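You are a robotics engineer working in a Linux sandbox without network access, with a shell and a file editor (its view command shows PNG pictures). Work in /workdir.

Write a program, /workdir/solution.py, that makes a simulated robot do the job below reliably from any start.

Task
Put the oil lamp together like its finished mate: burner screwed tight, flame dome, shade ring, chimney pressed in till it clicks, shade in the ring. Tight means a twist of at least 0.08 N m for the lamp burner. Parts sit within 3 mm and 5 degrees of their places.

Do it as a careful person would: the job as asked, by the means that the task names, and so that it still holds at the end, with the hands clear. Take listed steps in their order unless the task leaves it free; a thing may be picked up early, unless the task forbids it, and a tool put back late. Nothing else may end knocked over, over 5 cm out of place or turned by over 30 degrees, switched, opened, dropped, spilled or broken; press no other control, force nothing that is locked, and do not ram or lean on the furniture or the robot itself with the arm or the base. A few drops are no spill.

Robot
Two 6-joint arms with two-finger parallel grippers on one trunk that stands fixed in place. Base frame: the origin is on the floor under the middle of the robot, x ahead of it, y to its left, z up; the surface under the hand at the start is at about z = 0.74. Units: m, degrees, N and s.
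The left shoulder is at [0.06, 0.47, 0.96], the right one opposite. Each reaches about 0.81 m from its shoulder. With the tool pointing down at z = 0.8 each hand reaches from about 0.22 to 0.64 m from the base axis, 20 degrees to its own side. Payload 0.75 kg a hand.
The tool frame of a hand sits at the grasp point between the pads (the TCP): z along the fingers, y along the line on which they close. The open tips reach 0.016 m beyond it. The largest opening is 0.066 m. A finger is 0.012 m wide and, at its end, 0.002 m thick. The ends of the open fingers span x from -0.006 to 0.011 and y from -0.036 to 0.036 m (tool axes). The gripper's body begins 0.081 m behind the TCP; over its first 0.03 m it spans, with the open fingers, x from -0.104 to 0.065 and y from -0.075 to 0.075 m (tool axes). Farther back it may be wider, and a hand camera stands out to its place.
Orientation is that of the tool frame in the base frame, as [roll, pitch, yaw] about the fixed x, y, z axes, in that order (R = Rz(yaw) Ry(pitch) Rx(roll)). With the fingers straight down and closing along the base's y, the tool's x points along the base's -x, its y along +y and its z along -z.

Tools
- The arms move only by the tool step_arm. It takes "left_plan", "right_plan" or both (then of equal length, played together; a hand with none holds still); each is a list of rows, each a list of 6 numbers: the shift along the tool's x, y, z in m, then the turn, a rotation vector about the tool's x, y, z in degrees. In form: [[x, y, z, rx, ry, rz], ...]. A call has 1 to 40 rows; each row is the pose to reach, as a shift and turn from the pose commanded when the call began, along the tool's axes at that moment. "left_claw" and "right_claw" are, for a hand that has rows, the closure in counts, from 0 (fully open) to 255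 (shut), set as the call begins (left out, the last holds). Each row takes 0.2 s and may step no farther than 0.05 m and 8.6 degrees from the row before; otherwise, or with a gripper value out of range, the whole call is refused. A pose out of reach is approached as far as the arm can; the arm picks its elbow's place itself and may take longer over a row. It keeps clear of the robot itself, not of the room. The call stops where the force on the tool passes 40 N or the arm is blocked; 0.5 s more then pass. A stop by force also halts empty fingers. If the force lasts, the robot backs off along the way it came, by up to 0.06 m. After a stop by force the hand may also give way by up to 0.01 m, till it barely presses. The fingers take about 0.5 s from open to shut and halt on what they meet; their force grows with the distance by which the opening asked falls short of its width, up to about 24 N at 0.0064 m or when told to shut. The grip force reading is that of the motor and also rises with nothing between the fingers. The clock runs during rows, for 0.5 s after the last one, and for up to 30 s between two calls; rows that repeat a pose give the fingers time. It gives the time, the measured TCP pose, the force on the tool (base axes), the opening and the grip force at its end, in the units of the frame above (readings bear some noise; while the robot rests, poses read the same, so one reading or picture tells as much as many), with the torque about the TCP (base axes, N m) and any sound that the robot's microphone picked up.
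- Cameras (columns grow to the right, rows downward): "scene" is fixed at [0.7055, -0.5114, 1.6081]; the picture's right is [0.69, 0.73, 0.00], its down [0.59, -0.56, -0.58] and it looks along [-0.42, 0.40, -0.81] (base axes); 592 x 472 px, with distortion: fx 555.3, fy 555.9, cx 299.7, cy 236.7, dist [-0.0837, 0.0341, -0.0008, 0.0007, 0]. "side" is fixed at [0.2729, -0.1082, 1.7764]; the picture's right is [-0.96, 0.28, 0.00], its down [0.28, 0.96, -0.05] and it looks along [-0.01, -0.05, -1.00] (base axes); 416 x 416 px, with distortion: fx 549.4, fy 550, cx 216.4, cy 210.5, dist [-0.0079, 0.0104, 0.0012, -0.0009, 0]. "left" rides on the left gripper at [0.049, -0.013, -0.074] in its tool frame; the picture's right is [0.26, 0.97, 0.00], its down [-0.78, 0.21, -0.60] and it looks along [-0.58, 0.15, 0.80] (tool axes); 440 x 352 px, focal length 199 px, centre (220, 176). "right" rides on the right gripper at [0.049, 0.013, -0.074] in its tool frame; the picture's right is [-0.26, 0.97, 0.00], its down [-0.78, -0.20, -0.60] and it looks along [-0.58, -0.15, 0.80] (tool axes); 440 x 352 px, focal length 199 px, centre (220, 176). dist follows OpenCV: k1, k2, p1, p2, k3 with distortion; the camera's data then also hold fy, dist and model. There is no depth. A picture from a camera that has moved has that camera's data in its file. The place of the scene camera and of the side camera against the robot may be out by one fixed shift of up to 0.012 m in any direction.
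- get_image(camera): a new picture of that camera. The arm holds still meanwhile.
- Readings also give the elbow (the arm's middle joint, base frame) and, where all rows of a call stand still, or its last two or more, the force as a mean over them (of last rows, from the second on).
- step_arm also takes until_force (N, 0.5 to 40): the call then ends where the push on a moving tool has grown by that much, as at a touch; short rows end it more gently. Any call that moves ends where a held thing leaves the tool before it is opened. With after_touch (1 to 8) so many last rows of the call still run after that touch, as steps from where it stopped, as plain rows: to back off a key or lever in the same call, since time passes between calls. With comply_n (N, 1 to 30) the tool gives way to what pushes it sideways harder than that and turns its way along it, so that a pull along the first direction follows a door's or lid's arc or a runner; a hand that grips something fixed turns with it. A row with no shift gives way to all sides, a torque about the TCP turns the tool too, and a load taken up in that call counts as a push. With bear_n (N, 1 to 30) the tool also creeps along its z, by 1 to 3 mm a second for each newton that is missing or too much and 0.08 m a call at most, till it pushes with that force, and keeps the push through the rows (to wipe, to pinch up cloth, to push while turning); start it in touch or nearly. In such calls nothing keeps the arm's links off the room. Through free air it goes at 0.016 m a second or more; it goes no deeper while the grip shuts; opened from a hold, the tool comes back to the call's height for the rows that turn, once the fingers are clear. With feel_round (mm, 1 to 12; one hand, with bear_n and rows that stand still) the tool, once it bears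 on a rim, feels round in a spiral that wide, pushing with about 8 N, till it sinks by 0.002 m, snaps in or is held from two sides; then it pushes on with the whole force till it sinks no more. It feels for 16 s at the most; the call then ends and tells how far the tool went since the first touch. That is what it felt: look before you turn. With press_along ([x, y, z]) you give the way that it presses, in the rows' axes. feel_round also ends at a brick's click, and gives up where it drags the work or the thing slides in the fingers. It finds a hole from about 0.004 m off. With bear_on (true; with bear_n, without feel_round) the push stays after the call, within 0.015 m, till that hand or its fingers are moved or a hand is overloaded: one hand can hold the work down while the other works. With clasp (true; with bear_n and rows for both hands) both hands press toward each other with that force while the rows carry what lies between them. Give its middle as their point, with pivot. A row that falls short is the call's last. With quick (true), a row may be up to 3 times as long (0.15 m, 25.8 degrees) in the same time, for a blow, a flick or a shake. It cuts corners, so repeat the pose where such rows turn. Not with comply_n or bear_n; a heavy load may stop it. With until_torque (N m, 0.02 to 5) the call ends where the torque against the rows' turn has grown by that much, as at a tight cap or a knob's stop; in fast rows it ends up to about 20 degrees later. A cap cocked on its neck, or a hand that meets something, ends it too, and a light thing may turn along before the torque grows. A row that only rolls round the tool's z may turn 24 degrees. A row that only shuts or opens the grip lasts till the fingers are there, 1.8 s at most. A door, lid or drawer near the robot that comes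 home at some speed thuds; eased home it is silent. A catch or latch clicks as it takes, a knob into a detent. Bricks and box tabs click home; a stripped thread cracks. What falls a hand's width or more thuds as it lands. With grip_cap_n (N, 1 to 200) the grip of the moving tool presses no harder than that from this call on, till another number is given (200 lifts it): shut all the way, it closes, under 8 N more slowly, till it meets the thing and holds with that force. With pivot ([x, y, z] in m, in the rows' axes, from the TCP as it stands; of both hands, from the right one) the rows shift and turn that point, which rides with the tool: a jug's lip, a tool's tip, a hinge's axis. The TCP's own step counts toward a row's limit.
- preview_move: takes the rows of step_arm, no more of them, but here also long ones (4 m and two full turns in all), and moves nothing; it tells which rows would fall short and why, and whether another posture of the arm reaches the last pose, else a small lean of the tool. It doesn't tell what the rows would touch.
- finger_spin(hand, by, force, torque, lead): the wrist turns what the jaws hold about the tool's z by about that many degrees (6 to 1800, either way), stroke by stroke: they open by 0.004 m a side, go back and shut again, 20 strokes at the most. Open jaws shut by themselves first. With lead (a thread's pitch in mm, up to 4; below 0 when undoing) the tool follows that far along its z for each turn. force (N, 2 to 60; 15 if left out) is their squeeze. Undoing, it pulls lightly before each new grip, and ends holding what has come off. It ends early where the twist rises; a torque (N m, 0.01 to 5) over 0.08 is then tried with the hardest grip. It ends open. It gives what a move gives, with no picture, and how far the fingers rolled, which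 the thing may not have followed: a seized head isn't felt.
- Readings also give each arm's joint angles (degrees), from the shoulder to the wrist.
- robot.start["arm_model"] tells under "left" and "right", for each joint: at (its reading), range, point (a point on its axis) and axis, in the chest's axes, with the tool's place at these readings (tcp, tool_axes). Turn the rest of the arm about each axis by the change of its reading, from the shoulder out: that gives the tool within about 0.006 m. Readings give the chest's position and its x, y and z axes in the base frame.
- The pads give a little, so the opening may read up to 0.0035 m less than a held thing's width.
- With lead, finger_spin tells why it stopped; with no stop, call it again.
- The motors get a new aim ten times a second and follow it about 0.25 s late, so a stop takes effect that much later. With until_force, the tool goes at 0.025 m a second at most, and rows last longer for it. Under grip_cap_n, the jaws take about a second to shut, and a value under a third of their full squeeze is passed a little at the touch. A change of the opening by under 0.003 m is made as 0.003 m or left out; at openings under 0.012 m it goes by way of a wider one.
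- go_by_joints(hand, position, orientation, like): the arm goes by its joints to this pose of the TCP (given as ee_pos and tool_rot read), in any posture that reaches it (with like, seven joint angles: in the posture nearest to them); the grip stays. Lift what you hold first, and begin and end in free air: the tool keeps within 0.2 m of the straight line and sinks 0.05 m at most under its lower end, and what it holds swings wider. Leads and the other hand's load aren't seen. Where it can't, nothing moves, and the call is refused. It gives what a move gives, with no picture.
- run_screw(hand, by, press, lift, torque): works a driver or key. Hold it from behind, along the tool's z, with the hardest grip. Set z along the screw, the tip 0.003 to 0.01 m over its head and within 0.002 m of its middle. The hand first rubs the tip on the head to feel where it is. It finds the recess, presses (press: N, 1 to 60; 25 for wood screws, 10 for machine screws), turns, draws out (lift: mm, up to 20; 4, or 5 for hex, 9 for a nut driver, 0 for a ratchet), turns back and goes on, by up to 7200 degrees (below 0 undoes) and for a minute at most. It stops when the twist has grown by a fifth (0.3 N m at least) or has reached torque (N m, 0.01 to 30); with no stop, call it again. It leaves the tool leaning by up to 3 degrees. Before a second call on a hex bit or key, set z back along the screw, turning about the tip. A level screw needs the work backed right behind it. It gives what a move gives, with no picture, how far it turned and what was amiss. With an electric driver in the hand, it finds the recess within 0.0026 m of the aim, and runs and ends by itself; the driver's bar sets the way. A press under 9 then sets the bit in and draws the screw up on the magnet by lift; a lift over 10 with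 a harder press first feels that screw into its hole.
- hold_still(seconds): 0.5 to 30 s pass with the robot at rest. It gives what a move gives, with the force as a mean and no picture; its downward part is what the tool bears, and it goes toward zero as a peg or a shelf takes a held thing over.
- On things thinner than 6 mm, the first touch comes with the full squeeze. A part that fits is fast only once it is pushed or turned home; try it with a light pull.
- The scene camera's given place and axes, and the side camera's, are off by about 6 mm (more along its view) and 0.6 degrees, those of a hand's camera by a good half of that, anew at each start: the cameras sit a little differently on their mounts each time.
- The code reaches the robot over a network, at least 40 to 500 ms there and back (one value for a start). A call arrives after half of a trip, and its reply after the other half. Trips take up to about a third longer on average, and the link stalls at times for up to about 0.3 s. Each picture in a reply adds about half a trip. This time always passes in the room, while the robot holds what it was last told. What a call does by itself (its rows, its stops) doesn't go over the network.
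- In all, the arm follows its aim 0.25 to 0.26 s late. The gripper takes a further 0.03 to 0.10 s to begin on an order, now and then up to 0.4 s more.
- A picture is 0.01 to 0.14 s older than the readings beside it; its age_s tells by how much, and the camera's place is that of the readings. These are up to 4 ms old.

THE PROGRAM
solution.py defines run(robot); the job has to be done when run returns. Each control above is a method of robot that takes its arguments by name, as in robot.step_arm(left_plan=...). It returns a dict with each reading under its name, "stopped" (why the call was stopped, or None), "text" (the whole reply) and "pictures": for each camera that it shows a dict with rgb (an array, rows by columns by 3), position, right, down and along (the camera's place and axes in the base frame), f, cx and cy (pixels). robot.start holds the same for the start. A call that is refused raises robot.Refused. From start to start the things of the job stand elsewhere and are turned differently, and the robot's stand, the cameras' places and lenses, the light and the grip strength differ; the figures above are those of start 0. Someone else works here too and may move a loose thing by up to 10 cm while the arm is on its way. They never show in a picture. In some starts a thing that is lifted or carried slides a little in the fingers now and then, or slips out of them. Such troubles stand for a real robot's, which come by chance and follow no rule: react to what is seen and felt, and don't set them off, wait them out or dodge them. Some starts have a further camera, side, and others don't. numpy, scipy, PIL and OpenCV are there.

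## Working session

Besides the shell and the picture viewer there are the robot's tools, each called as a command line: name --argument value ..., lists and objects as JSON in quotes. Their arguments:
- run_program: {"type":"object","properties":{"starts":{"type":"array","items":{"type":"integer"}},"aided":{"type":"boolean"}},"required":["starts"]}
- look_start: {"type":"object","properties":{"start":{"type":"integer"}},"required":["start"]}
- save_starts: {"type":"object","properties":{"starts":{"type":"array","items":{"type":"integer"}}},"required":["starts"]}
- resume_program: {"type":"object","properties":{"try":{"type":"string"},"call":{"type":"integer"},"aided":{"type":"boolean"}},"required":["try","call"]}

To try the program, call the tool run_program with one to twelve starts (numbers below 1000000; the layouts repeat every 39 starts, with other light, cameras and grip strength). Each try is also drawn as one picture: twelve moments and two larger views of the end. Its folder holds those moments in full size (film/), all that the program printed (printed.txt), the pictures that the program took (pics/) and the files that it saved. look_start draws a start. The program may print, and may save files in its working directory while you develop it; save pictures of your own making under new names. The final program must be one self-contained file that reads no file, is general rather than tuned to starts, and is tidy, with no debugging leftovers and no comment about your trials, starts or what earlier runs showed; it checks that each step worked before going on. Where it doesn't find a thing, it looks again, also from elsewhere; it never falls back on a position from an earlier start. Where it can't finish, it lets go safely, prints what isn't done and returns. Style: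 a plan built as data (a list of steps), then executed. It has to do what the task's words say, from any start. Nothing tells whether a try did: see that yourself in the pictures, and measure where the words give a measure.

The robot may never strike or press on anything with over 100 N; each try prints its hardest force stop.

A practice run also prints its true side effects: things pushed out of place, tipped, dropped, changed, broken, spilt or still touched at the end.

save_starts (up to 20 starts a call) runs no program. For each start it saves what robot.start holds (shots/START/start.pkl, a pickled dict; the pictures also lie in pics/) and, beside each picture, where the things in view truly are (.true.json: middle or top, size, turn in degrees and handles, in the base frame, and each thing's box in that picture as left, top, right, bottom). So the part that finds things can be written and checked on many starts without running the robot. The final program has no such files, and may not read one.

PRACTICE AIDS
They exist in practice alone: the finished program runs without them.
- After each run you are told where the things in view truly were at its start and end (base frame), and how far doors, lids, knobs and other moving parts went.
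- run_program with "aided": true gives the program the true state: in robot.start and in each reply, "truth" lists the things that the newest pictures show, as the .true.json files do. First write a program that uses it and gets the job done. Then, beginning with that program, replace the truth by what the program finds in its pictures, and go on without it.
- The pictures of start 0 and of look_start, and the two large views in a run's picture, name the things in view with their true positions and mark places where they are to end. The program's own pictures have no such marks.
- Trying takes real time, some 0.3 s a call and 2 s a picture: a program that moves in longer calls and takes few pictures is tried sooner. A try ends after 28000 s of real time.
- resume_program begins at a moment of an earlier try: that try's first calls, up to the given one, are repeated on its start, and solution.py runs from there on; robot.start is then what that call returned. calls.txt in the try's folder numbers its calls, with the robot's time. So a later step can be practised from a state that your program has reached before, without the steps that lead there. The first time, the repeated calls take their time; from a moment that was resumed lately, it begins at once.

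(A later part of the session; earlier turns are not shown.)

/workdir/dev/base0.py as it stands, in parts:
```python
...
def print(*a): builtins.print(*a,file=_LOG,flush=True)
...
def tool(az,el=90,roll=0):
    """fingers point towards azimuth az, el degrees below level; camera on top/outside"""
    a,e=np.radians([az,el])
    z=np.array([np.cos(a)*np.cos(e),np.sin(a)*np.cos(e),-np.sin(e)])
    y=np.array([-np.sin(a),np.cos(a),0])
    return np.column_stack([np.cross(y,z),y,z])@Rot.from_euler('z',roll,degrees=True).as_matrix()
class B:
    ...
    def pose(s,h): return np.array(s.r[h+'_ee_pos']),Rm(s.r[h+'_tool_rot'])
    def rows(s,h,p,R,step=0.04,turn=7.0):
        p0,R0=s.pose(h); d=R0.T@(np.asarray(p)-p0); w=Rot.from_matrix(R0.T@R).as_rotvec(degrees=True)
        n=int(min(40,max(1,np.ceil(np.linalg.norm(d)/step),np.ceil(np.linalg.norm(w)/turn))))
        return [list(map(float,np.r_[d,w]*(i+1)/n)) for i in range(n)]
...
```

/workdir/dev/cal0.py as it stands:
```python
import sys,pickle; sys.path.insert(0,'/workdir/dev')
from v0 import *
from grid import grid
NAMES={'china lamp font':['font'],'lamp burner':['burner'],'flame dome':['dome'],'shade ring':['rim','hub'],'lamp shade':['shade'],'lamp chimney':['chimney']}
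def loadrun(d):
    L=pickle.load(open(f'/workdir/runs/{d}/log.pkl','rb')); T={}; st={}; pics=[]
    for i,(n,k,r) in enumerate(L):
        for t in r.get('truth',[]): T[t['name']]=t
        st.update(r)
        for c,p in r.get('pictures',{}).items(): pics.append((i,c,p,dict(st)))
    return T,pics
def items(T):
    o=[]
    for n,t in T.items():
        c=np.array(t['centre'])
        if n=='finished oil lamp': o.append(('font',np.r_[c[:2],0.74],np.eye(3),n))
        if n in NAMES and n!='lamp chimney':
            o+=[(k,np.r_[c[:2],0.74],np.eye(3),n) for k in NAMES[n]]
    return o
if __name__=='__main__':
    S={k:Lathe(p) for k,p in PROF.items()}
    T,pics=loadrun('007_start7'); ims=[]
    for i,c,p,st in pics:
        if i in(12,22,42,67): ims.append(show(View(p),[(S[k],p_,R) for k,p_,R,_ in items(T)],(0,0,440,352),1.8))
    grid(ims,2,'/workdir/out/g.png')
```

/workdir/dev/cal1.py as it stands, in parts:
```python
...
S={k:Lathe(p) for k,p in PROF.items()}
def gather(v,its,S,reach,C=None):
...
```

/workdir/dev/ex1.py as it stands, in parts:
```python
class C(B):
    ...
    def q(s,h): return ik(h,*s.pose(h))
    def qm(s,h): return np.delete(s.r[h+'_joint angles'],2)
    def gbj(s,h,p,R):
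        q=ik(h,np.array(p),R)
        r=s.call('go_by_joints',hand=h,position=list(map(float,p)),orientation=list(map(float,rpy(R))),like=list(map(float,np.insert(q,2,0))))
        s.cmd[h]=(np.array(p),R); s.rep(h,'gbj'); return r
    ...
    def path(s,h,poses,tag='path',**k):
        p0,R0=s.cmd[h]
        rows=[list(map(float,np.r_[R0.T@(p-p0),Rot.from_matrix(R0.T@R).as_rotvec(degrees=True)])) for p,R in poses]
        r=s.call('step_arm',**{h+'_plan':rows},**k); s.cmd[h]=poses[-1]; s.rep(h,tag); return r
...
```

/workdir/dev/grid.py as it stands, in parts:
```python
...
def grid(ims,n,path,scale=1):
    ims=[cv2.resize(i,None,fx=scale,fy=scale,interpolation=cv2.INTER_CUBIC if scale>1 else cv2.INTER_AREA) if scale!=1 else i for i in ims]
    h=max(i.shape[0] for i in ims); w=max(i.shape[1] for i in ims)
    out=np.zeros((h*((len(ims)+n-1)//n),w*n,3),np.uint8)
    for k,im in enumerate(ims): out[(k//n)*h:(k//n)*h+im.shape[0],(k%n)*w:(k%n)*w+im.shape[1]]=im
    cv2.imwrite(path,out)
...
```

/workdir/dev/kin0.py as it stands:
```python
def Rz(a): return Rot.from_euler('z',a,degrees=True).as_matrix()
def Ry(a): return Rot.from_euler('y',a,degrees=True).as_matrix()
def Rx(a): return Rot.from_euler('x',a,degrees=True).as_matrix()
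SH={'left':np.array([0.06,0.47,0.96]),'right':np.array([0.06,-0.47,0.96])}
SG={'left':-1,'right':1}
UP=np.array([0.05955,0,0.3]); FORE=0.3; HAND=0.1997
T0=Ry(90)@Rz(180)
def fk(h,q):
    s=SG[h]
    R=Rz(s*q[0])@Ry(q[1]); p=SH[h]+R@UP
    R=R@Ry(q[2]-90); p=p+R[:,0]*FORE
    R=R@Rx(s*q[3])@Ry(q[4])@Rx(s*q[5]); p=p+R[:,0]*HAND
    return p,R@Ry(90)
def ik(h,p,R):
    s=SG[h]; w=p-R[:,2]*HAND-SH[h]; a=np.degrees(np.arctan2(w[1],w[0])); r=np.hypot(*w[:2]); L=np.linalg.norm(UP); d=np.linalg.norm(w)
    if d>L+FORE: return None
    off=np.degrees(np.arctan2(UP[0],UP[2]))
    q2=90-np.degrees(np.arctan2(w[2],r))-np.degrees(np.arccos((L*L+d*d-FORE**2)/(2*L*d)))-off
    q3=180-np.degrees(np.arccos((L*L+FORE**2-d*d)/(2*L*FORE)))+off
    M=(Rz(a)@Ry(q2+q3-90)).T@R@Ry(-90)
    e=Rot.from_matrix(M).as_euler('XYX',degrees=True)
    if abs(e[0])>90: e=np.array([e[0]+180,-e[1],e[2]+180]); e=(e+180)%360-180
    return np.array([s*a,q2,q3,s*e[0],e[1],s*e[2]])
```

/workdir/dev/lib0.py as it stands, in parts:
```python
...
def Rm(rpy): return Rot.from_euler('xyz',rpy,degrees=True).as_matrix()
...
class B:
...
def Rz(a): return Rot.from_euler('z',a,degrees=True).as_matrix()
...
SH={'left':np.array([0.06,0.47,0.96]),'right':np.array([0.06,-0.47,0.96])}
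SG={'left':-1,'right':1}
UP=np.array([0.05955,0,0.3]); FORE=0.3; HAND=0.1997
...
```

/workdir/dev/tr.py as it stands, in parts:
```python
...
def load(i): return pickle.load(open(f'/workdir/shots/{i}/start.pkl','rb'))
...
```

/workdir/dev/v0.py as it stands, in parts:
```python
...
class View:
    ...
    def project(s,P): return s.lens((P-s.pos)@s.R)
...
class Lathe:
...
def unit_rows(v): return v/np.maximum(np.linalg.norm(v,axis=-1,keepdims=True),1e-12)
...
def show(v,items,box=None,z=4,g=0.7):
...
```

View /workdir/out/g.png

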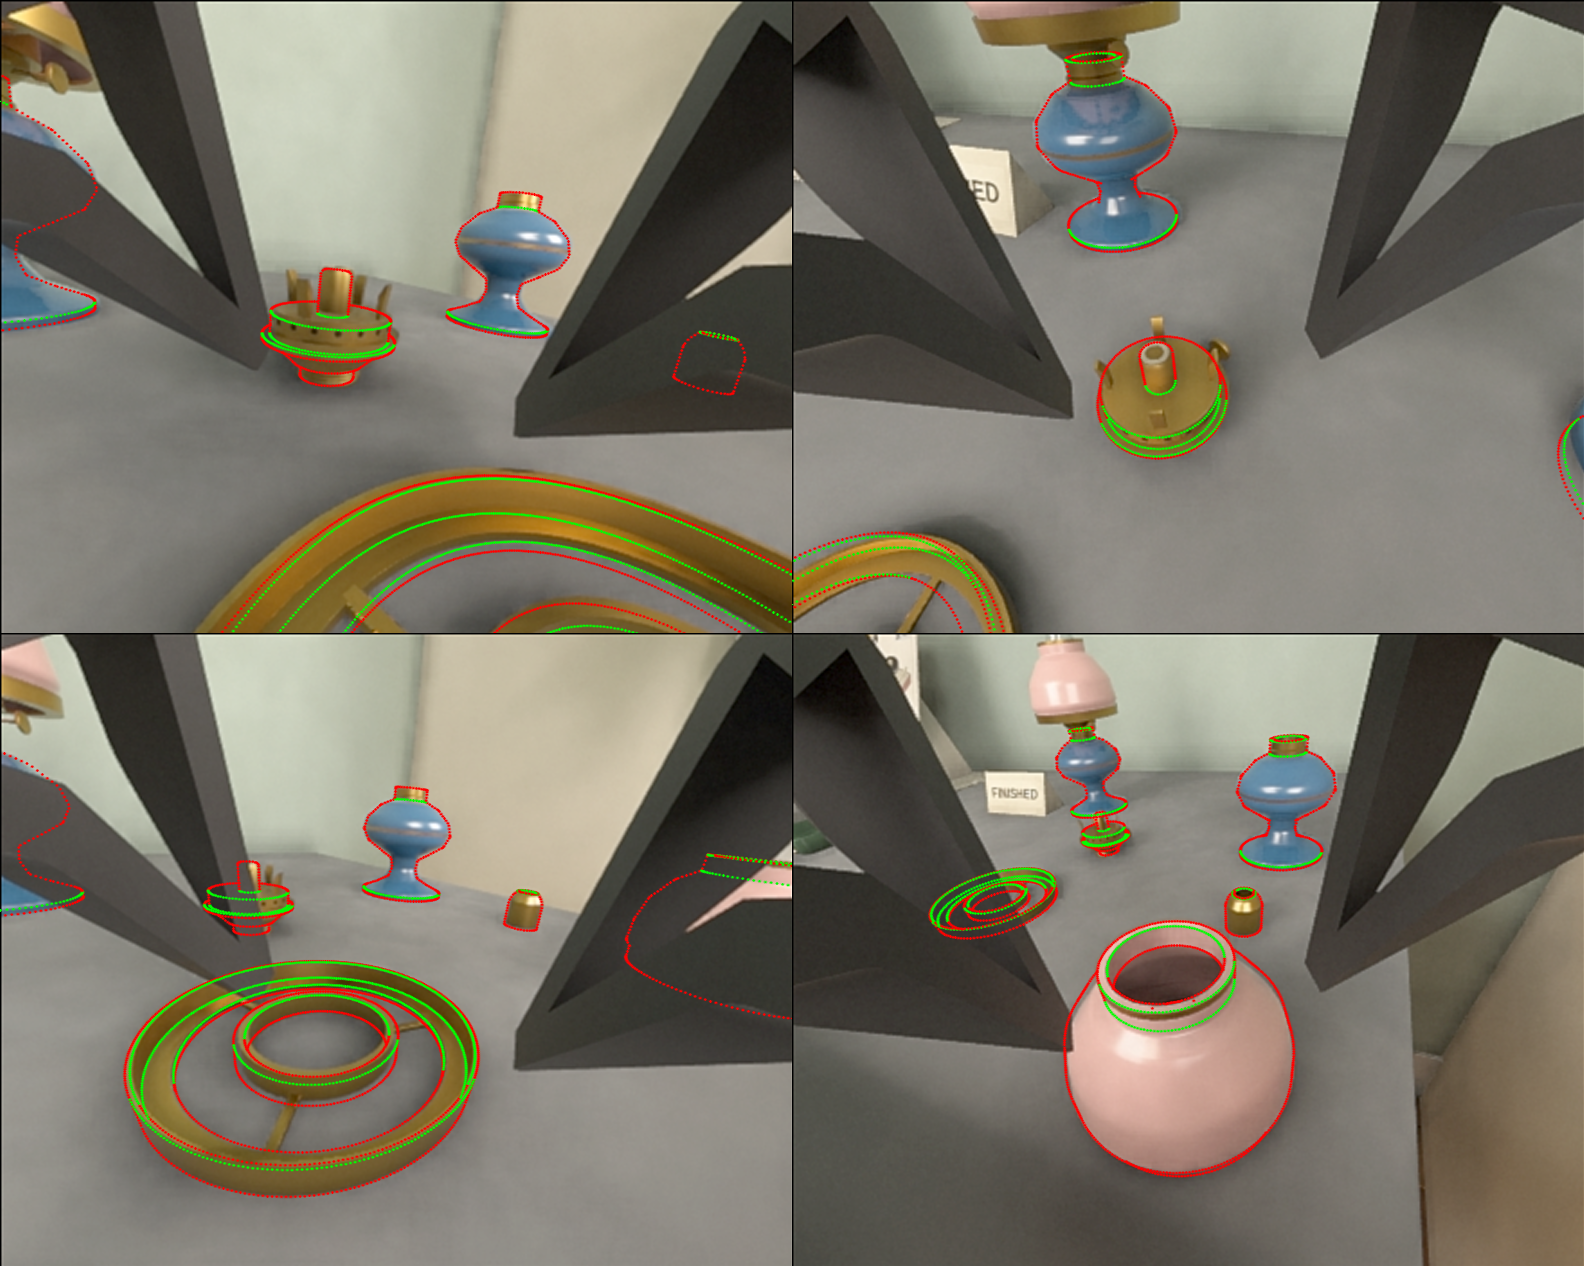

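```bash
cd /workdir/dev; cat > zo.py <<'E'
from cal1 import *
out=pickle.load(open('/workdir/out/cams.pkl','rb'))
def crop(run,i,c,half,S=None,size=420):
    o=[o for o in out if o[0][:3]==run and o[1]==i][0]; v=o[2]
    it=[t for t in o[3] if t[3].endswith(c[0])][0]; P=it[1]+[0,0,c[1]]; u=v.project(P); h=half*v.f[0]/((P-v.pos)@v.R)[2]
    return show(v,[(S[k],p,R) for k,p,R,n in o[3] if n==it[3]] if S else [],np.r_[u-h,u+h],size/2/h,0.65)
if __name__=='__main__':
    L=[('007',7,('burner',.02),.03),('007',12,('burner',.02),.03),('007',17,('burner',.02),.03),('005',41,('burner',.025),.03),
       ('005',21,('font',.09),.025),('003',26,('font',.093),.025),('007',77,('lamp',.105),.04),('007',72,('lamp',.105),.04)]
    grid([crop(*l) for l in L],4,'/workdir/out/g.png')
E
python3 zo.py
```

```text
(no output)
```

View /workdir/out/g.png

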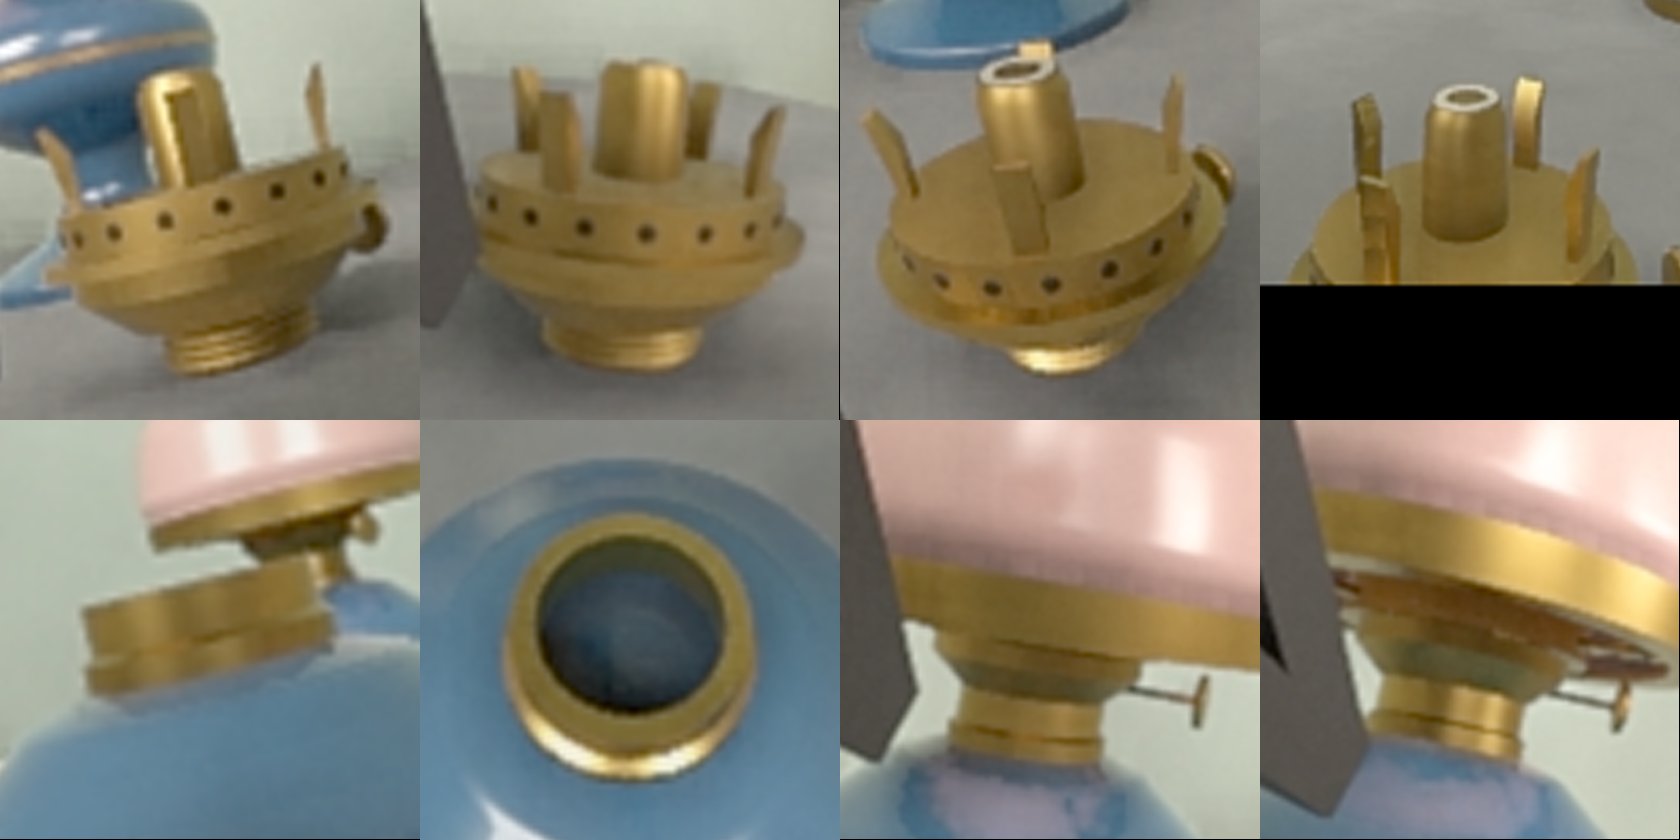

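```bash
cd /workdir/dev; cat > ba.py <<'E'
from cal1 import *
import scipy.sparse as sp, scipy.sparse.linalg as sl, json
out=pickle.load(open('/workdir/out/cams.pkl','rb'))
out=[o for o in out if o[4][0]>0.22 and not(o[0][:3] in('004','005') and o[1]==0) and not(o[0][:3]=='004' and o[1]%8)]
P0=dict(
font=[(0,0),(38,0),(38,3),(26,8.5),(15,14.5),(11.5,22),(11.5,28),(14,33),(24,39),(34,46),(39.5,53),(41,60),(39,68),(33,76),(24,82.5),(14.5,86),(14.2,96),(11,96),(11,88),(0,88)],
burner=[(0,0),(10.8,0),(10.8,6),(13.5,6),(19.5,12),(20,15),(24,15),(24,16.3),(21.3,16.3),(21.3,24),(6.3,24),(5.7,38),(4.5,40),(0,40)],
dome=[(11.3,0),(12.5,0),(12.5,18),(11,22.5),(7.5,27),(6.5,27),(10,22),(11.3,18)],
rim=[(40,0),(49.5,0),(50.5,9),(49.5,9),(48,2),(40,2)],
hub=[(22,0),(25.5,0),(25.5,6),(22,6)],
shade=[(44,0),(46,0),(46,8),(49,12),(48.8,19),(47.5,28),(44,39),(38,49),(31,56),(24.5,60),(24.5,69),(21,69),(21,59),(33,50),(45,25)])
P={k:np.array(v,float) for k,v in P0.items()}; off={}; n=0
for k in P: off[k]=n; n+=P[k].size
objs={}
key=lambda o,t:(o[0].split('_')[1],t[3],tuple(np.round(t[1][:2],3)))
for o in out:
    for t in o[3]:
        if key(o,t) not in objs: objs[key(o,t)]=[n,np.zeros(2)]; n+=2
nb=n; n+=1; c0=n; n+=6*len(out); bias=0
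for it,reach in enumerate([3,3,2.5,2.5,2,2,2,1.5,1.5,1.5]):
    S={k:Lathe(p) for k,p in P.items()}; rows=[];cols=[];vals=[];D=[];W=[];m=0; sc=[]
    for ci,o in enumerate(out):
        v=o[2]; its=[(t[0],t[1]+np.r_[objs[key(o,t)][1],0],t[2],t[3]) for t in o[3]]; good=tot=0
        for j,E,X,uv,nn,d,w in gather(v,its,S,reach):
            k=its[j][0]; N=len(d); r=np.arange(N)+m; m+=N
            dd=lambda V:((v.project(X+V*1e-5)-uv)*nn).sum(1)/1e-5
            def add(c,x): rows.append(r); cols.append(c+0*r); vals.append(x)
            rad=unit_rows((X-its[j][1])*[1,1,0]); jr,jz=dd(rad)/1000,dd(np.array([0,0,1.]))/1000
            for idx,f in((E[:,10],1-E[:,12]),(E[:,11],E[:,12])): add(off[k]+2*idx.astype(int),jr*f); add(off[k]+2*idx.astype(int)+1,jz*f)
            for a,e in enumerate(np.eye(3)):
                if a<2: add(objs[key(o,o[3][j])][0]+a,dd(e))
                add(c0+6*ci+a,-dd(e)); add(c0+6*ci+3+a,-dd(np.cross(e,X-v.pos)))
            add(nb,E[:,9]); D.append(d-bias*E[:,9]); W.append(w*(1 if it<4 or o[-1] is None or True else 0)); good+=((abs(d)<.6)*w).sum(); tot+=(w>0).sum()
        sc.append(good/max(tot,1))
    A=sp.csr_matrix((np.concatenate(vals),(np.concatenate(rows),np.concatenate(cols))),shape=(m,n)); d=np.concatenate(D); w=np.concatenate(W)
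    pw=np.zeros(n); px=np.zeros(n)
    for k in P:
        s=np.full(P[k].shape,0.25); q=np.array(P0[k]); s[q[:,0]==0,0]=1e-3; s[q[:,1]==0,1]=1e-3; s[q[:,0]==q[:,0].max(),0]=0.05; s[q[:,1]==q[:,1].max(),1]=0.05 if k!='hub' else .25
        pw[off[k]:off[k]+q.size]=1/s.ravel()**2; px[off[k]:off[k]+q.size]=(P[k]-q).ravel()*0.3
    for i0,x in objs.values(): pw[i0:i0+2]=1/0.00005**2; px[i0:i0+2]=x
    pw[nb]=1
    for ci in range(len(out)): pw[c0+6*ci:c0+6*ci+6]=1/np.array([.005]*3+[.03]*3)**2
    x=np.zeros(n)
    for k in range(4):
        r=d-A@x; ww=w/(1+(r/(reach*.35))**2)**2; x=sl.spsolve((A.T@sp.diags(ww)@A+sp.diags(pw)).tocsc(),A.T@(ww*d)-pw*px)
    for k in P: P[k]+=x[off[k]:off[k]+P[k].size].reshape(-1,2); P[k][np.array(P0[k])==0]=0
    for o in objs.values(): o[1]+=x[o[0]:o[0]+2]
    bias+=x[nb]
    for ci,o in enumerate(out): o[2].pos=o[2].pos+x[c0+6*ci:][:3]; o[2].R=rv(x[c0+6*ci+3:][:3])@o[2].R
    print(it,round(bias,2),np.round(np.percentile(sc,[10,50,90]),2))
out=[(o[0],o[1],o[2],[(t[0],t[1]+np.r_[objs[key(o,t)][1],0],t[2],t[3]) for t in o[3]],(s,)+o[4][1:],o[5],o[6]) for o,s in zip(out,sc)]
pickle.dump(out,open('/workdir/out/cams2.pkl','wb')); json.dump({k:np.round(p,1).tolist() for k,p in P.items()},open('/workdir/out/prof.json','w'))
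for k in P: print(k,[tuple(x) for x in np.round(P[k],1).tolist()])
import zo; zo.out=out; S={k:Lathe(p) for k,p in P.items()}
L=[('007',7,('burner',.02),.03),('007',22,('burner',.02),.03),('007',32,('dome',.014),.02),('007',42,('ring',.005),.055),
   ('005',21,('font',.05),.06),('003',26,('font',.07),.05),('007',62,('shade',.035),.06),('007',67,('shade',.035),.06)]
grid([zo.crop(*l,S=S) for l in L],4,'/workdir/out/g.png')
E
time python3 ba.py
```

```text
0 -0.31 [0.38 0.46 0.54]
1 -0.34 [0.47 0.57 0.69]
2 -0.31 [0.51 0.63 0.72]
3 -0.3 [0.53 0.65 0.74]
4 -0.28 [0.57 0.69 0.77]
5 -0.28 [0.58 0.7  0.78]
6 -0.28 [0.58 0.7  0.78]
7 -0.24 [0.63 0.74 0.81]
8 -0.23 [0.62 0.74 0.82]
9 -0.21 [0.64 0.74 0.82]
font [(0.0, 0.0), (39.8, 0.0), (39.8, 4.4), (26.2, 9.0), (16.4, 15.4), (13.0, 22.6), (12.7, 27.9), (13.9, 33.7), (22.9, 40.6), (34.0, 46.9), (39.4, 52.1), (41.1, 61.0), (39.9, 67.9), (32.3, 75.2), (24.1, 82.6), (15.3, 85.8), (14.3, 95.9), (11.0, 96.0), (10.8, 87.0), (0.0, 88.0)]
burner [(0.0, 0.0), (10.9, 0.0), (10.8, 6.0), (13.7, 5.8), (19.9, 11.5), (20.0, 15.5), (24.0, 15.9), (24.1, 16.3), (19.9, 16.1), (20.8, 24.4), (6.1, 24.4), (6.0, 38.0), (4.7, 40.0), (0.0, 40.0)]
dome [(11.1, 0.0), (12.4, 0.0), (12.4, 18.4), (11.2, 22.4), (7.0, 27.0), (6.0, 27.1), (10.0, 22.0), (11.3, 18.0)]
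rim [(40.9, 0.0), (49.3, 0.0), (49.9, 8.8), (48.5, 9.0), (47.4, 1.7), (40.7, 0.9)]
hub [(21.0, 0.0), (25.1, 0.0), (25.2, 6.8), (20.9, 7.8)]
shade [(42.9, 0.0), (46.2, 0.0), (45.9, 8.1), (49.2, 12.0), (49.8, 18.3), (47.7, 28.5), (44.1, 38.2), (36.7, 48.0), (30.5, 55.6), (25.3, 58.7), (24.8, 69.1), (21.6, 69.1), (21.5, 58.5), (33.0, 50.0), (45.0, 25.0)]
real	0m30.548s
user	0m29.964s
sys	0m0.729s
```

View /workdir/out/g.png

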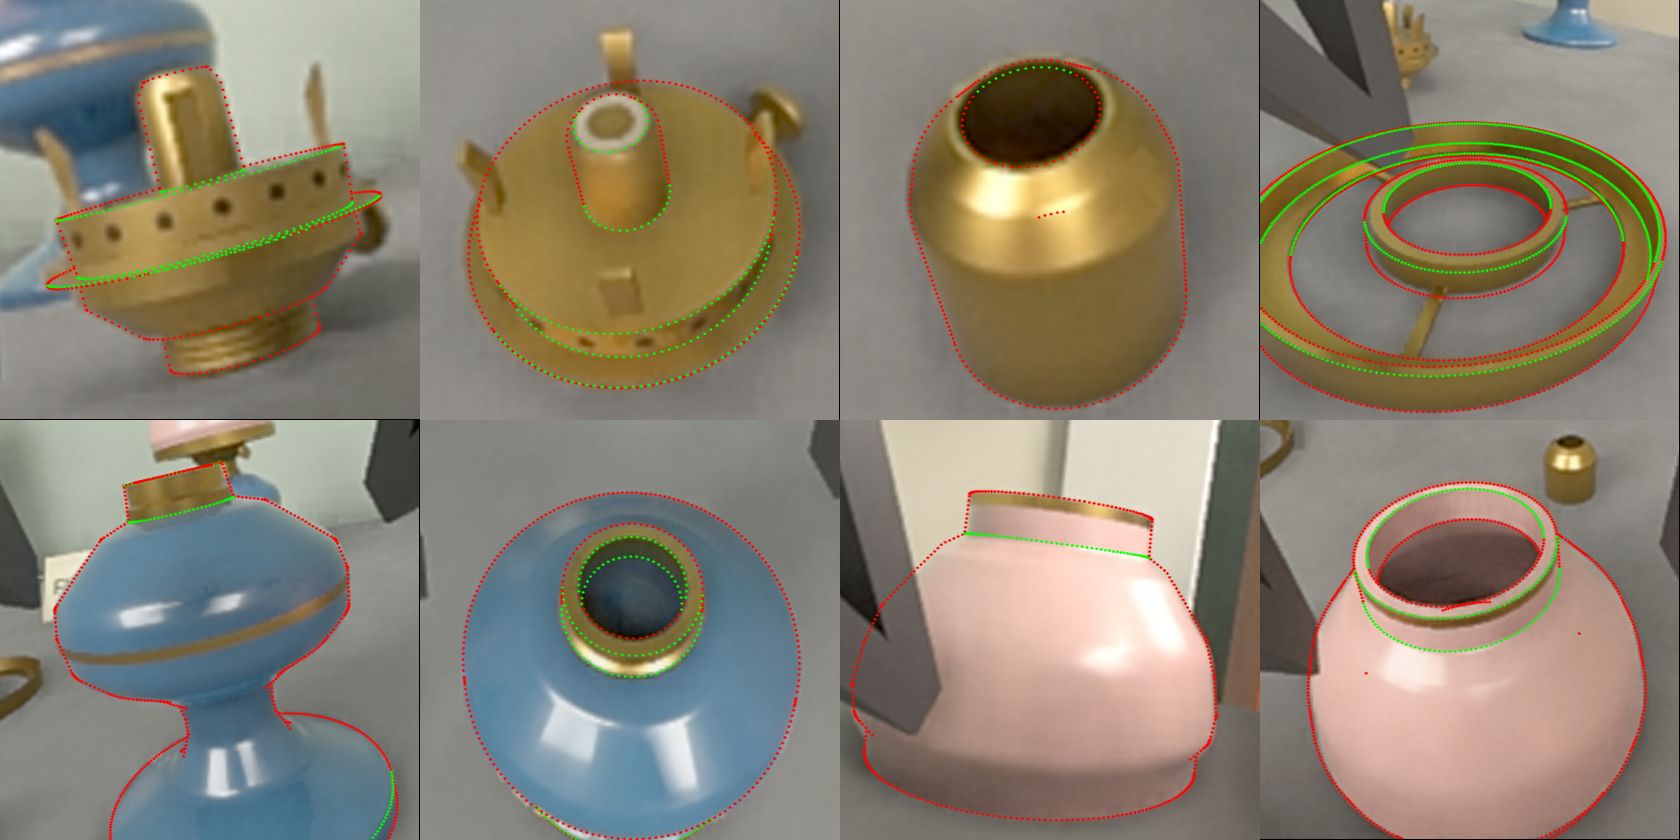

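```bash
cd /workdir/dev; cat > err.py <<'E'
from cal1 import *
import lib0 as K
from scipy.optimize import least_squares
out=pickle.load(open('/workdir/out/cams2.pkl','rb'))
np.set_printoptions(linewidth=200,suppress=True,precision=1)
G={}
for run,i,v,its,r,p0,R0 in out:
    if r[0]<0.62 or len(set(r[3]))<2 or r[2][3:].max()>0.004: continue
    G.setdefault((run.split('_')[1],v.hand),[]).append((run,i,v,p0,R0))
if __name__=='__main__':
  for k in [('start25','right'),('start25','left'),('start0','right')]:
    print(k)
    for run,i,v,p0,R0 in G[k][:22]:
        t,R=v.read; Rt=v.R@v.Rc.T; tt=v.pos-Rt@v.eye; A=K.Rz(K.SG[v.hand]*v.q[0])
        print(run[:3],i,v.q,'dp(arm)',A.T@(tt-t)*1e3,'rot(arm)',A.T@Rot.from_matrix(Rt@R.T).as_rotvec(degrees=True),'tool',Rot.from_matrix(R.T@Rt).as_rotvec(degrees=True))
E
python3 err.py
```

```text
('start25', 'right')
008 0 [51.5 13.8 71.9  0.  95.1 51.1] dp(arm) [-2.4 -0.7 -1.8] rot(arm) [-0.6  1.6  3.2] tool [ 1.6  0.5 -3.2]
008 38 [48.5 20.1 96.1 -3.1 57.9 39. ] dp(arm) [-1.7 -2.9 -1.8] rot(arm) [-0.9  2.   3. ] tool [ 1.6  1.1 -3.2]
008 40 [38.5 21.5 67.9  3.1 84.8 -7.1] dp(arm) [-3.4 -2.7  0.1] rot(arm) [-1.   1.3  3.2] tool [ 0.5  1.6 -3.2]
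008 44 [ 33.6  11.9 102.2  14.5  44.9 -18.3] dp(arm) [-4.  -2.5 -1.6] rot(arm) [-1.6  0.9  3.2] tool [ 0.1  1.5 -3.4]
008 46 [ 27.7  -7.4 123.6  12.3  41.1 -80. ] dp(arm) [-1.3 -3.8 -2.7] rot(arm) [-1.7  0.7  3. ] tool [-1.   0.8 -3.3]
008 50 [37.8 35.8 51.3  0.2 80.4 34. ] dp(arm) [-2.  -1.5 -1.4] rot(arm) [-1.1  1.4  3. ] tool [ 1.2  0.9 -3.2]
008 52 [51.6 31.3 66.1 15.  58.3 -3.3] dp(arm) [-3.3 -2.1 -3.3] rot(arm) [-1.9  0.9  3. ] tool [ 0.6  1.6 -3.3]
008 54 [ 63.8  36.9  51.9  -2.2  86.5 -33.5] dp(arm) [-6.9  3.6 -4.1] rot(arm) [-2.9  2.1  3.4] tool [ 1.1  3.1 -3.7]
008 56 [ 46.    5.8  94.7   1.9  56.9 -35.7] dp(arm) [-3.6 -3.4 -4. ] rot(arm) [-2.   1.2  2.7] tool [-0.   1.5 -3.3]
008 60 [43.7 52.3 31.9 -0.1 94.7 19.5] dp(arm) [-2.4 -2.2 -1.8] rot(arm) [-0.8  1.5  3.1] tool [ 1.2  1.1 -3.1]
008 64 [ 49.    1.  124.2   7.8  32.7   8.5] dp(arm) [-3.1 -3.2 -3.2] rot(arm) [-1.6  1.5  3.2] tool [ 0.7  1.6 -3.5]
('start25', 'left')
008 67 [ 41.6   9.4  94.    5.6  54.6 -57.4] dp(arm) [-5.5 -2.9  9.3] rot(arm) [-5.3  0.7  5.9] tool [ 1.6 -2.1 -7.5]
008 79 [ 44.6  46.2  46.9  -0.7  85.9 -47.5] dp(arm) [ 0.6 -0.1  7. ] rot(arm) [-4.9  1.6  4.9] tool [ 4.4 -2.4 -5. ]
008 81 [47.5 20.9 74.6  4.9 59.1  2.1] dp(arm) [-2.3  3.6  6. ] rot(arm) [-6.4  0.5  4.5] tool [ 3.8  0.3 -6.8]
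008 87 [ 48.2  49.6  35.9  10.1  74.7 -33.8] dp(arm) [-3.   3.3  7.7] rot(arm) [-5.9  0.7  3.8] tool [ 3.5 -2.4 -5.6]
008 91 [49.1 52.5 32.4  8.3 65.8 41.5] dp(arm) [-2.   8.1  7.4] rot(arm) [-6.7  0.4  3.4] tool [ 3.2  2.6 -6.3]
008 95 [49.3 37.7 64.9 -2.9 60.4 -5.5] dp(arm) [-2.4  3.8  3.9] rot(arm) [-5.8  0.3  5.4] tool [ 4.   0.1 -6.9]
('start0', 'right')
003 6 [57.7 22.6 99.5 -0.4 57.3 -0.2] dp(arm) [ 0.3 -0.3 -4.2] rot(arm) [ 1.4 -1.  -1.7] tool [-1.3 -1.   1.7]
003 14 [ 57.8  11.6 143.4  -0.2 -16.5   0.3] dp(arm) [ 2.8 -0.9 -1.6] rot(arm) [ 2.2 -0.4 -0.9] tool [-1.1 -0.4  2.1]
003 18 [45.7 37.8 80.6 -0.1 61.3  0.1] dp(arm) [-0.4  6.1 -3.3] rot(arm) [ 0.2 -0.3 -2.1] tool [-0.2 -0.3  2.1]
003 26 [34.3 27.4 85.1  0.2 66.9 -0.2] dp(arm) [-0.9  5.8 -2.3] rot(arm) [ 0.2 -0.2 -2.2] tool [-0.2 -0.2  2.2]
003 30 [ 35.2   7.8 139.    3.9 -13.2  -3.4] dp(arm) [ 1.8  4.5 -1.1] rot(arm) [ 1.5 -0.2 -1.8] tool [ 0.3 -0.1  2.4]
003 34 [ 11.7  20.8 100.    0.5  58.9  -0.6] dp(arm) [-2.1  4.5 -2.7] rot(arm) [ 0.1 -0.4 -2.4] tool [-0.1 -0.4  2.4]
004 8 [34.8 26.9 84.   0.5 70.6 -0.1] dp(arm) [-1.3  6.  -2.2] rot(arm) [ 0.2 -0.2 -2.2] tool [-0.2 -0.2  2.2]
004 16 [36.1 26.8 85.   1.4 71.6  0.9] dp(arm) [-1.1  5.9 -2.2] rot(arm) [ 0.1 -0.2 -2.2] tool [-0.2 -0.2  2.2]
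004 24 [35.3 26.8 84.5  0.9 71.   0.3] dp(arm) [-1.1  5.8 -2.6] rot(arm) [ 0.1 -0.2 -2.3] tool [-0.2 -0.2  2.3]
004 32 [34.  27.5 83.4 -0.3 69.8 -1.3] dp(arm) [-1.2  5.7 -2.3] rot(arm) [ 0.2 -0.3 -2.2] tool [-0.2 -0.3  2.2]
004 40 [32.7 28.8 82.  -1.4 68.6 -2.5] dp(arm) [-1.3  6.  -2.8] rot(arm) [ 0.3 -0.3 -2.2] tool [-0.2 -0.2  2.2]
005 4 [34.3 26.8 84.2  0.2 70.1 -0.5] dp(arm) [-1.2  5.8 -2.3] rot(arm) [ 0.2 -0.2 -2.2] tool [-0.2 -0.2  2.2]
005 7 [34.3 27.4 83.9 -0.1 69.9 -0.6] dp(arm) [-1.1  5.5 -2.4] rot(arm) [ 0.2 -0.2 -2.2] tool [-0.2 -0.2  2.2]
005 10 [34.4 27.7 83.8  0.  70.3 -0.8] dp(arm) [-1.1  6.1 -2.5] rot(arm) [ 0.2 -0.2 -2.2] tool [-0.2 -0.2  2.2]
005 13 [34.6 27.5 84.  -0.1 70.  -0.6] dp(arm) [-1.4  5.9 -2.4] rot(arm) [ 0.2 -0.2 -2.2] tool [-0.2 -0.3  2.2]
005 16 [ 34.7  25.6 150.6   0.4 -50.2  -0.3] dp(arm) [ 2.4  3.9 -1.7] rot(arm) [ 1.6 -0.2 -1.5] tool [ 0.3 -0.2  2.2]
005 21 [ 34.9  16.3 143.4   0.5 -34.   -0.5] dp(arm) [ 1.8  4.6 -1. ] rot(arm) [ 1.6 -0.2 -1.6] tool [ 0.4 -0.2  2.2]
005 26 [ 34.5  12.9 130.3   1.2   2.2  -1.3] dp(arm) [ 1.5  4.7 -1.7] rot(arm) [ 1.3 -0.1 -1.9] tool [ 0.1 -0.1  2.3]
005 31 [  13.5   -4.9  165.5 -175.5   34.9  175.5] dp(arm) [ 0.5  3.2 -1.9] rot(arm) [ 1.6  0.1 -1.7] tool [0.4 0.2 2.3]
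005 36 [  14.8  -29.8  158.7 -114.3    3.8  114.3] dp(arm) [ 0.6  3.8 -1.6] rot(arm) [ 1.9 -0.1 -1.4] tool [-0.   0.1  2.4]
005 41 [  63.4   21.9  151.1 -166.4   60.   161.6] dp(arm) [ 5.5 -0.4 -4.4] rot(arm) [ 1.9 -0.5 -1.2] tool [0.3 0.  2.3]
005 46 [  66.3    9.9  143.1 -136.3   25.   134.9] dp(arm) [ 2.8 -0.1 -6.1] rot(arm) [ 1.5 -0.9 -1.3] tool [-0.2 -0.3  2.2]
```

```bash
cd /workdir/dev; cat > err2.py <<'E'
from err import *
def model(x,v):
    h=v.hand; q=K.ik(h,*v.read)
    if q is None or abs(q-v.q).max()>3: q=v.q
    p0,R0=K.fk(h,q)
    a,b=np.radians([q[1]+11.2,q[1]+q[2]-90]); z=v.read[1][:,2]; zr=(K.Rz(K.SG[h]*q[0]).T@z)
    g2=np.sin(a)*1.0+np.cos(b)*0.55+zr[0]*0.15; g3=np.cos(b)+zr[0]*0.27
    y5=K.Rz(K.SG[h]*q[0])@K.Ry(q[1]+q[2]-90)@K.Rx(K.SG[h]*q[3]); tq=np.cross(z,[0,0,-1.])
    dq=x[:6]+np.array([0,x[12]*g2,x[13]*g3,x[14]*K.SG[h]*(tq@y5[:,0]),x[15]*(tq@y5[:,1]),0])
    p,R=K.fk(h,q+dq); p=p+v.read[0]-p0; R=R@R0.T@v.read[1]
    return p+R@(v.eye+x[6:9]/1000)+x[16:19]/1000,R@rv(np.radians(x[9:12]))@v.Rc
def res(x,L,sg):
    r=[]
    for run,i,v,p0,R0 in L:
        p,R=model(x,v); w=Rot.from_matrix(v.R@R.T).as_rotvec(); d=v.pos-p+np.cross(w,v.R[:,2]*0.18)
        r+=[d*1e3/0.5,np.degrees(w)/0.15]
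    return np.r_[np.concatenate(r),x/sg]
if __name__=='__main__':
  for name,sg in [('offsets',[3]*6+[3]*3+[.4]*3+[1e-3]*7),('+sag',[3]*6+[3]*3+[.4]*3+[2]*4+[1e-3]*3),('+sag+shift',[3]*6+[3]*3+[.4]*3+[2]*4+[5]*3)]:
    print(name)
    for k,L in G.items():
        if len(L)<5: continue
        s=least_squares(res,np.zeros(19),args=(L,np.array(sg)),loss='soft_l1'); r=abs(s.fun[:-19].reshape(-1,6))*[.5,.5,.5,.15,.15,.15]
        print(k[0][5:],k[1][0],len(L),s.x[:6],s.x[6:9],s.x[9:12],s.x[12:16],s.x[16:],'res',np.round(np.percentile(r[:,:3].max(1),[50,90]),1),np.round(np.percentile(r[:,3:].max(1),[50,90]),2).tolist())
E
python3 err2.py
```

```text
offsets
0 r 22 [ 0.  -0.3  0.2  0.3 -0.1  2.1] [1.  4.6 3.8] [ 0.1 -0.   0. ] [ 0.  0. -0. -0.] [-0.  0.  0.] res [0.4 3.5] [0.09, 0.4]
25 r 11 [-0.3  0.4 -0.3 -0.4  1.1 -3.3] [ 0.5  1.7 -0.3] [ 0.3  0.3 -0.1] [-0. -0. -0.  0.] [ 0. -0.  0.] res [1.4 2.3] [0.16, 0.31]
25 l 6 [-1.8 -0.3  0.5  4.9  0.   2.7] [-1.6 -0.  -5.3] [ 0.3  0.2 -0. ] [ 0.  0. -0. -0.] [-0.  0. -0.] res [0.6 2.8] [0.17, 0.62]
27 r 5 [-0.4  0.4 -0.5  0.8  0.5  1.1] [-2.2 -1.1  5.3] [ 0.  -0.2  0. ] [-0. -0. -0. -0.] [ 0. -0. -0.] res [0.4 0.4] [0.08, 0.09]
27 l 8 [ 1.   0.4 -0.3 -1.9 -0.6  1.6] [-1.2  1.9 -2.2] [-0.  -0.4 -0. ] [ 0. -0. -0. -0.] [-0. -0.  0.] res [0.6 0.9] [0.13, 0.18]
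+sag
0 r 22 [ 0.  -0.4  0.   0.3 -0.2  2.1] [1.7 4.5 3.3] [0.1 0.  0. ] [ 0.2  0.  -0.5  0. ] [-0.  0.  0.] res [0.4 3.5] [0.12, 0.34]
25 r 11 [-0.3  0.8 -0.2 -0.4  1.  -3.4] [ 0.9  1.5 -1.3] [ 0.3  0.3 -0.1] [-0.2 -0.2 -1.2  0.1] [ 0. -0. -0.] res [1.6 1.9] [0.12, 0.3]
25 l 6 [-1.8 -1.1  0.1  4.8  0.   2.7] [-2.2  0.2 -5. ] [ 0.4  0.3 -0. ] [ 0.4  0.5 -0.7 -0.4] [-0.  0. -0.] res [1.3 2.4] [0.23, 0.56]
27 r 5 [-0.4  0.7 -0.6  0.9  0.5  1. ] [-2.2 -1.   4.7] [ 0.  -0.2  0. ] [-0.3  0.1 -0.5 -0.3] [ 0. -0. -0.] res [0.3 0.4] [0.08, 0.12]
27 l 8 [ 1.  -0.1  0.5 -1.9 -0.5  1.6] [-1.2  2.1 -1. ] [-0.  -0.4 -0.1] [ 0.3 -0.7  0.   0.1] [-0. -0. -0.] res [0.5 0.7] [0.14, 0.2]
+sag+shift
0 r 22 [ 0.   0.1  0.   0.4 -0.2  2.1] [2.8 0.1 4. ] [ 0.1 -0.2  0. ] [ 0.1 -0.1  0.7 -0.1] [-1.7  3.8  3.2] res [0.4 2. ] [0.12, 0.44]
25 r 11 [ 0.3  0.7 -0.1 -0.4  0.9 -2.8] [ 0.7  1.8 -1.1] [ 0.4  0.4 -0.1] [-0.2 -0.2 -0.3  0.1] [ 3.7 -3.1  0. ] res [1.  1.9] [0.12, 0.27]
25 l 6 [-2.2 -1.2 -0.6  4.8  0.4  2.4] [-2.4 -0.2 -4.9] [ 0.4  0.5 -0. ] [ 0.5  0.7 -1.1  0. ] [-3.5 -2.1 -3.7] res [1.1 1.7] [0.2, 0.6]
27 r 5 [-0.3  0.8 -0.9  0.8  0.6  1.2] [-2.4 -1.2  2.9] [ 0.  -0.2  0. ] [-0.3  0.1 -0.5 -0.4] [ 0.  -0.7 -2.3] res [0.2 0.4] [0.07, 0.13]
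27 l 8 [ 0.7  0.2  0.3 -1.8 -0.6  1.3] [-1.2  2.2 -1.8] [ 0.  -0.4 -0. ] [ 0.2 -0.6  0.   0.1] [-2.7 -1.4 -0.2] res [0.4 0.7] [0.13, 0.2]
```

```bash
cd /workdir/dev; cat > fric.py <<'E'
from lib0 import *
import builtins; print=builtins.print
np.set_printoptions(linewidth=200,suppress=True,precision=2)
def jac(h,q):
    p,R=fk(h,q); J=[]
    for e in np.eye(6):
        p1,R1=fk(h,q+e*0.01); J.append(np.r_[p1-p,Rot.from_matrix(R1@R.T).as_rotvec()]/np.radians(0.01))
    return np.array(J).T
def grav(h,q):
    R1=Rz(SG[h]*q[0]); R2=R1@Ry(q[1]); R3=R2@Ry(q[2]-90); R4=R3@Rx(SG[h]*q[3]); z=fk(h,q)[1][:,2]
    return np.array([(R1.T@R2@UP)[0],(R1.T@R3)[0,0]*0.3,(R1.T@z)[0]*.2,np.cross(z,[0,0,-1])@R4[:,0]*SG[h]*.2,np.cross(z,[0,0,-1])@R4[:,1]*.2])
D=[]
for run in ['004_start0','006_start2','006_start27','007_start7','008_start25','008_start27']:
    L=pickle.load(open(f'/workdir/runs/{run}/log.pkl','rb')); cmd={}; prev={h:np.delete(L[0][2][h+'_joint angles'],2) for h in SH}
    for n,k,r in L:
        for h in SH:
            if n=='go_by_joints' and k['hand']==h: c0=None; cmd[h]=(np.array(k['position']),Rm(k['orientation']))
            elif n=='step_arm' and h+'_plan' in k and h in cmd:
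                f=lambda row:(cmd[h][0]+cmd[h][1]@row[:3],cmd[h][1]@Rot.from_rotvec(row[3:],degrees=True).as_matrix())
                rows=np.array([[0]*6]+k[h+'_plan'],float); c0=ik(h,*f(rows[-2])); cmd[h]=f(rows[-1])
            else: continue
            q=np.delete(r[h+'_joint angles'],2); c=ik(h,*cmd[h])
            if c is not None and abs(q-c).max()<4 and 'reach' not in r['text'] and abs(q[4])>12:
                tau=jac(h,q).T@np.r_[r[h+'_wrist_force'],r[h+'_ft_torque']]
                D.append((run,n,q,q-c,(q-prev[h]) if c0 is None else c-c0,tau,grav(h,q)))
            prev[h]=q
print(len(D))
dq,mv,tau,g=[np.array([d[i] for d in D]) for i in(3,4,5,6)]; runs=np.array([d[0] for d in D]); gb=np.array([d[1]=='go_by_joints' for d in D])
for j,gi in [(0,[]),(1,[0,1,2]),(2,[1,2]),(3,[3]),(4,[4]),(5,[])]:
    A=np.c_[tau[:,j],g[:,gi],np.ones(len(D))]; x=np.linalg.lstsq(A,dq[:,j],rcond=None)[0]; print('joint',j+1,'dq = [tau,g..,1]*',x,'rms',np.std(A@x-dq[:,j]).round(3))
    sag=g[:,gi]@x[1:-1]
    for nm,sel in(('rows',~gb),('gbj',gb)):
      for s in(1,-1):
        k=sel&(mv[:,j]*s>(0.8 if nm=='rows' else 4)); B=np.c_[sag[k],np.ones(k.sum())] if j in(1,2) else np.ones((k.sum(),1)); t=dq[k,j]-(0 if j in(1,2) else sag[k]); y=np.linalg.lstsq(B,t,rcond=None)[0]
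        print('    ',nm,s,k.sum(),y,'rms',np.std(B@y-t).round(2))
E
python3 fric.py
```

```text
226
joint 1 dq = [tau,g..,1]* [0.04 0.04] rms 0.142
     rows 1 1 [-0.1] rms 0.0
     rows -1 1 [0.15] rms 0.0
     gbj 1 49 [-0.04] rms 0.14
     gbj -1 62 [0.1] rms 0.13
joint 2 dq = [tau,g..,1]* [ 0.17 -0.31  2.95  2.19 -0.06] rms 0.615
     rows 1 21 [ 0.5  -0.18] rms 0.17
     rows -1 20 [2.07 0.08] rms 0.35
     gbj 1 52 [ 0.48 -0.15] rms 0.2
     gbj -1 65 [-1.6  2.8] rms 0.52
joint 3 dq = [tau,g..,1]* [0.14 0.5  0.14 0.28] rms 0.377
     rows 1 7 [1.19 0.02] rms 0.31
     rows -1 21 [4.48 0.25] rms 0.46
     gbj 1 62 [ 0.73 -0.14] rms 0.16
     gbj -1 54 [-6.33  1.95] rms 0.38
joint 4 dq = [tau,g..,1]* [ 0.19  4.27 -0.04] rms 0.278
     rows 1 11 [-0.49] rms 0.34
     rows -1 12 [0.36] rms 0.36
     gbj 1 40 [-0.2] rms 0.2
     gbj -1 34 [0.15] rms 0.16
joint 5 dq = [tau,g..,1]* [ 0.    2.71 -0.  ] rms 0.329
     rows 1 20 [-0.34] rms 0.35
     rows -1 18 [0.22] rms 0.22
     gbj 1 53 [-0.3] rms 0.24
     gbj -1 62 [0.22] rms 0.17
joint 6 dq = [tau,g..,1]* [-0.49  0.01] rms 0.335
     rows 1 13 [-0.01] rms 0.36
     rows -1 11 [0.5] rms 0.33
     gbj 1 56 [-0.29] rms 0.21
     gbj -1 77 [0.23] rms 0.21
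```

```bash
cd /workdir; cat dev/base0.py dev/kin0.py dev/ex1.py > solution.py; cat >> solution.py <<'E'
def run(robot):
    b=C(robot); h='right'; rng=np.random.default_rng(int(robot.start['right_ee_pos'][0]*1e4)); D=[]
    b.gbj('left',SH['left']+[0.25,-0.05,0.1],tool(0,80))
    for r,z,el in [(0.3,0.92,90),(0.4,0.92,90),(0.48,0.92,90),(0.55,0.92,90),(0.45,1.04,90),(0.55,1.04,65),(0.58,0.92,65),(0.66,0.92,45),(0.55,0.92,20)]:
        p=SH[h]+[r*np.cos(.9),r*np.sin(.9),0]; p[2]=z; R=tool(51.6,el)
        try: b.gbj(h,p,R)
        except robot.Refused: continue
        q0=ik(h,p,R); c=q0.copy()
        for k in range(14):
            c1=q0+rng.choice([-1,1],6)*np.array([1,1.5,1.5,1.5,1.5,1.5])*rng.uniform(0.8,1.2,6) if k%2==0 else c+np.sign(c-q0)*rng.uniform(0.1,0.6,6)
            qp=b.qm(h); pp=b.q(h); n=3 if k%2==0 else 1
            b.path(h,[fk(h,c+(c1-c)*t) for t in np.arange(1,n+1)/n]+[fk(h,c1)]*(k%4>1))
            D.append((r,z,el,k,c,c1,qp,b.qm(h),b.pose(h),b.r[h+'_wrist_force'],b.r[h+'_ft_torque'],'reach' in b.r['text'])); c=c1
    pickle.dump(D,open('fr.pkl','wb'))
E
```

```text
(no output)
```

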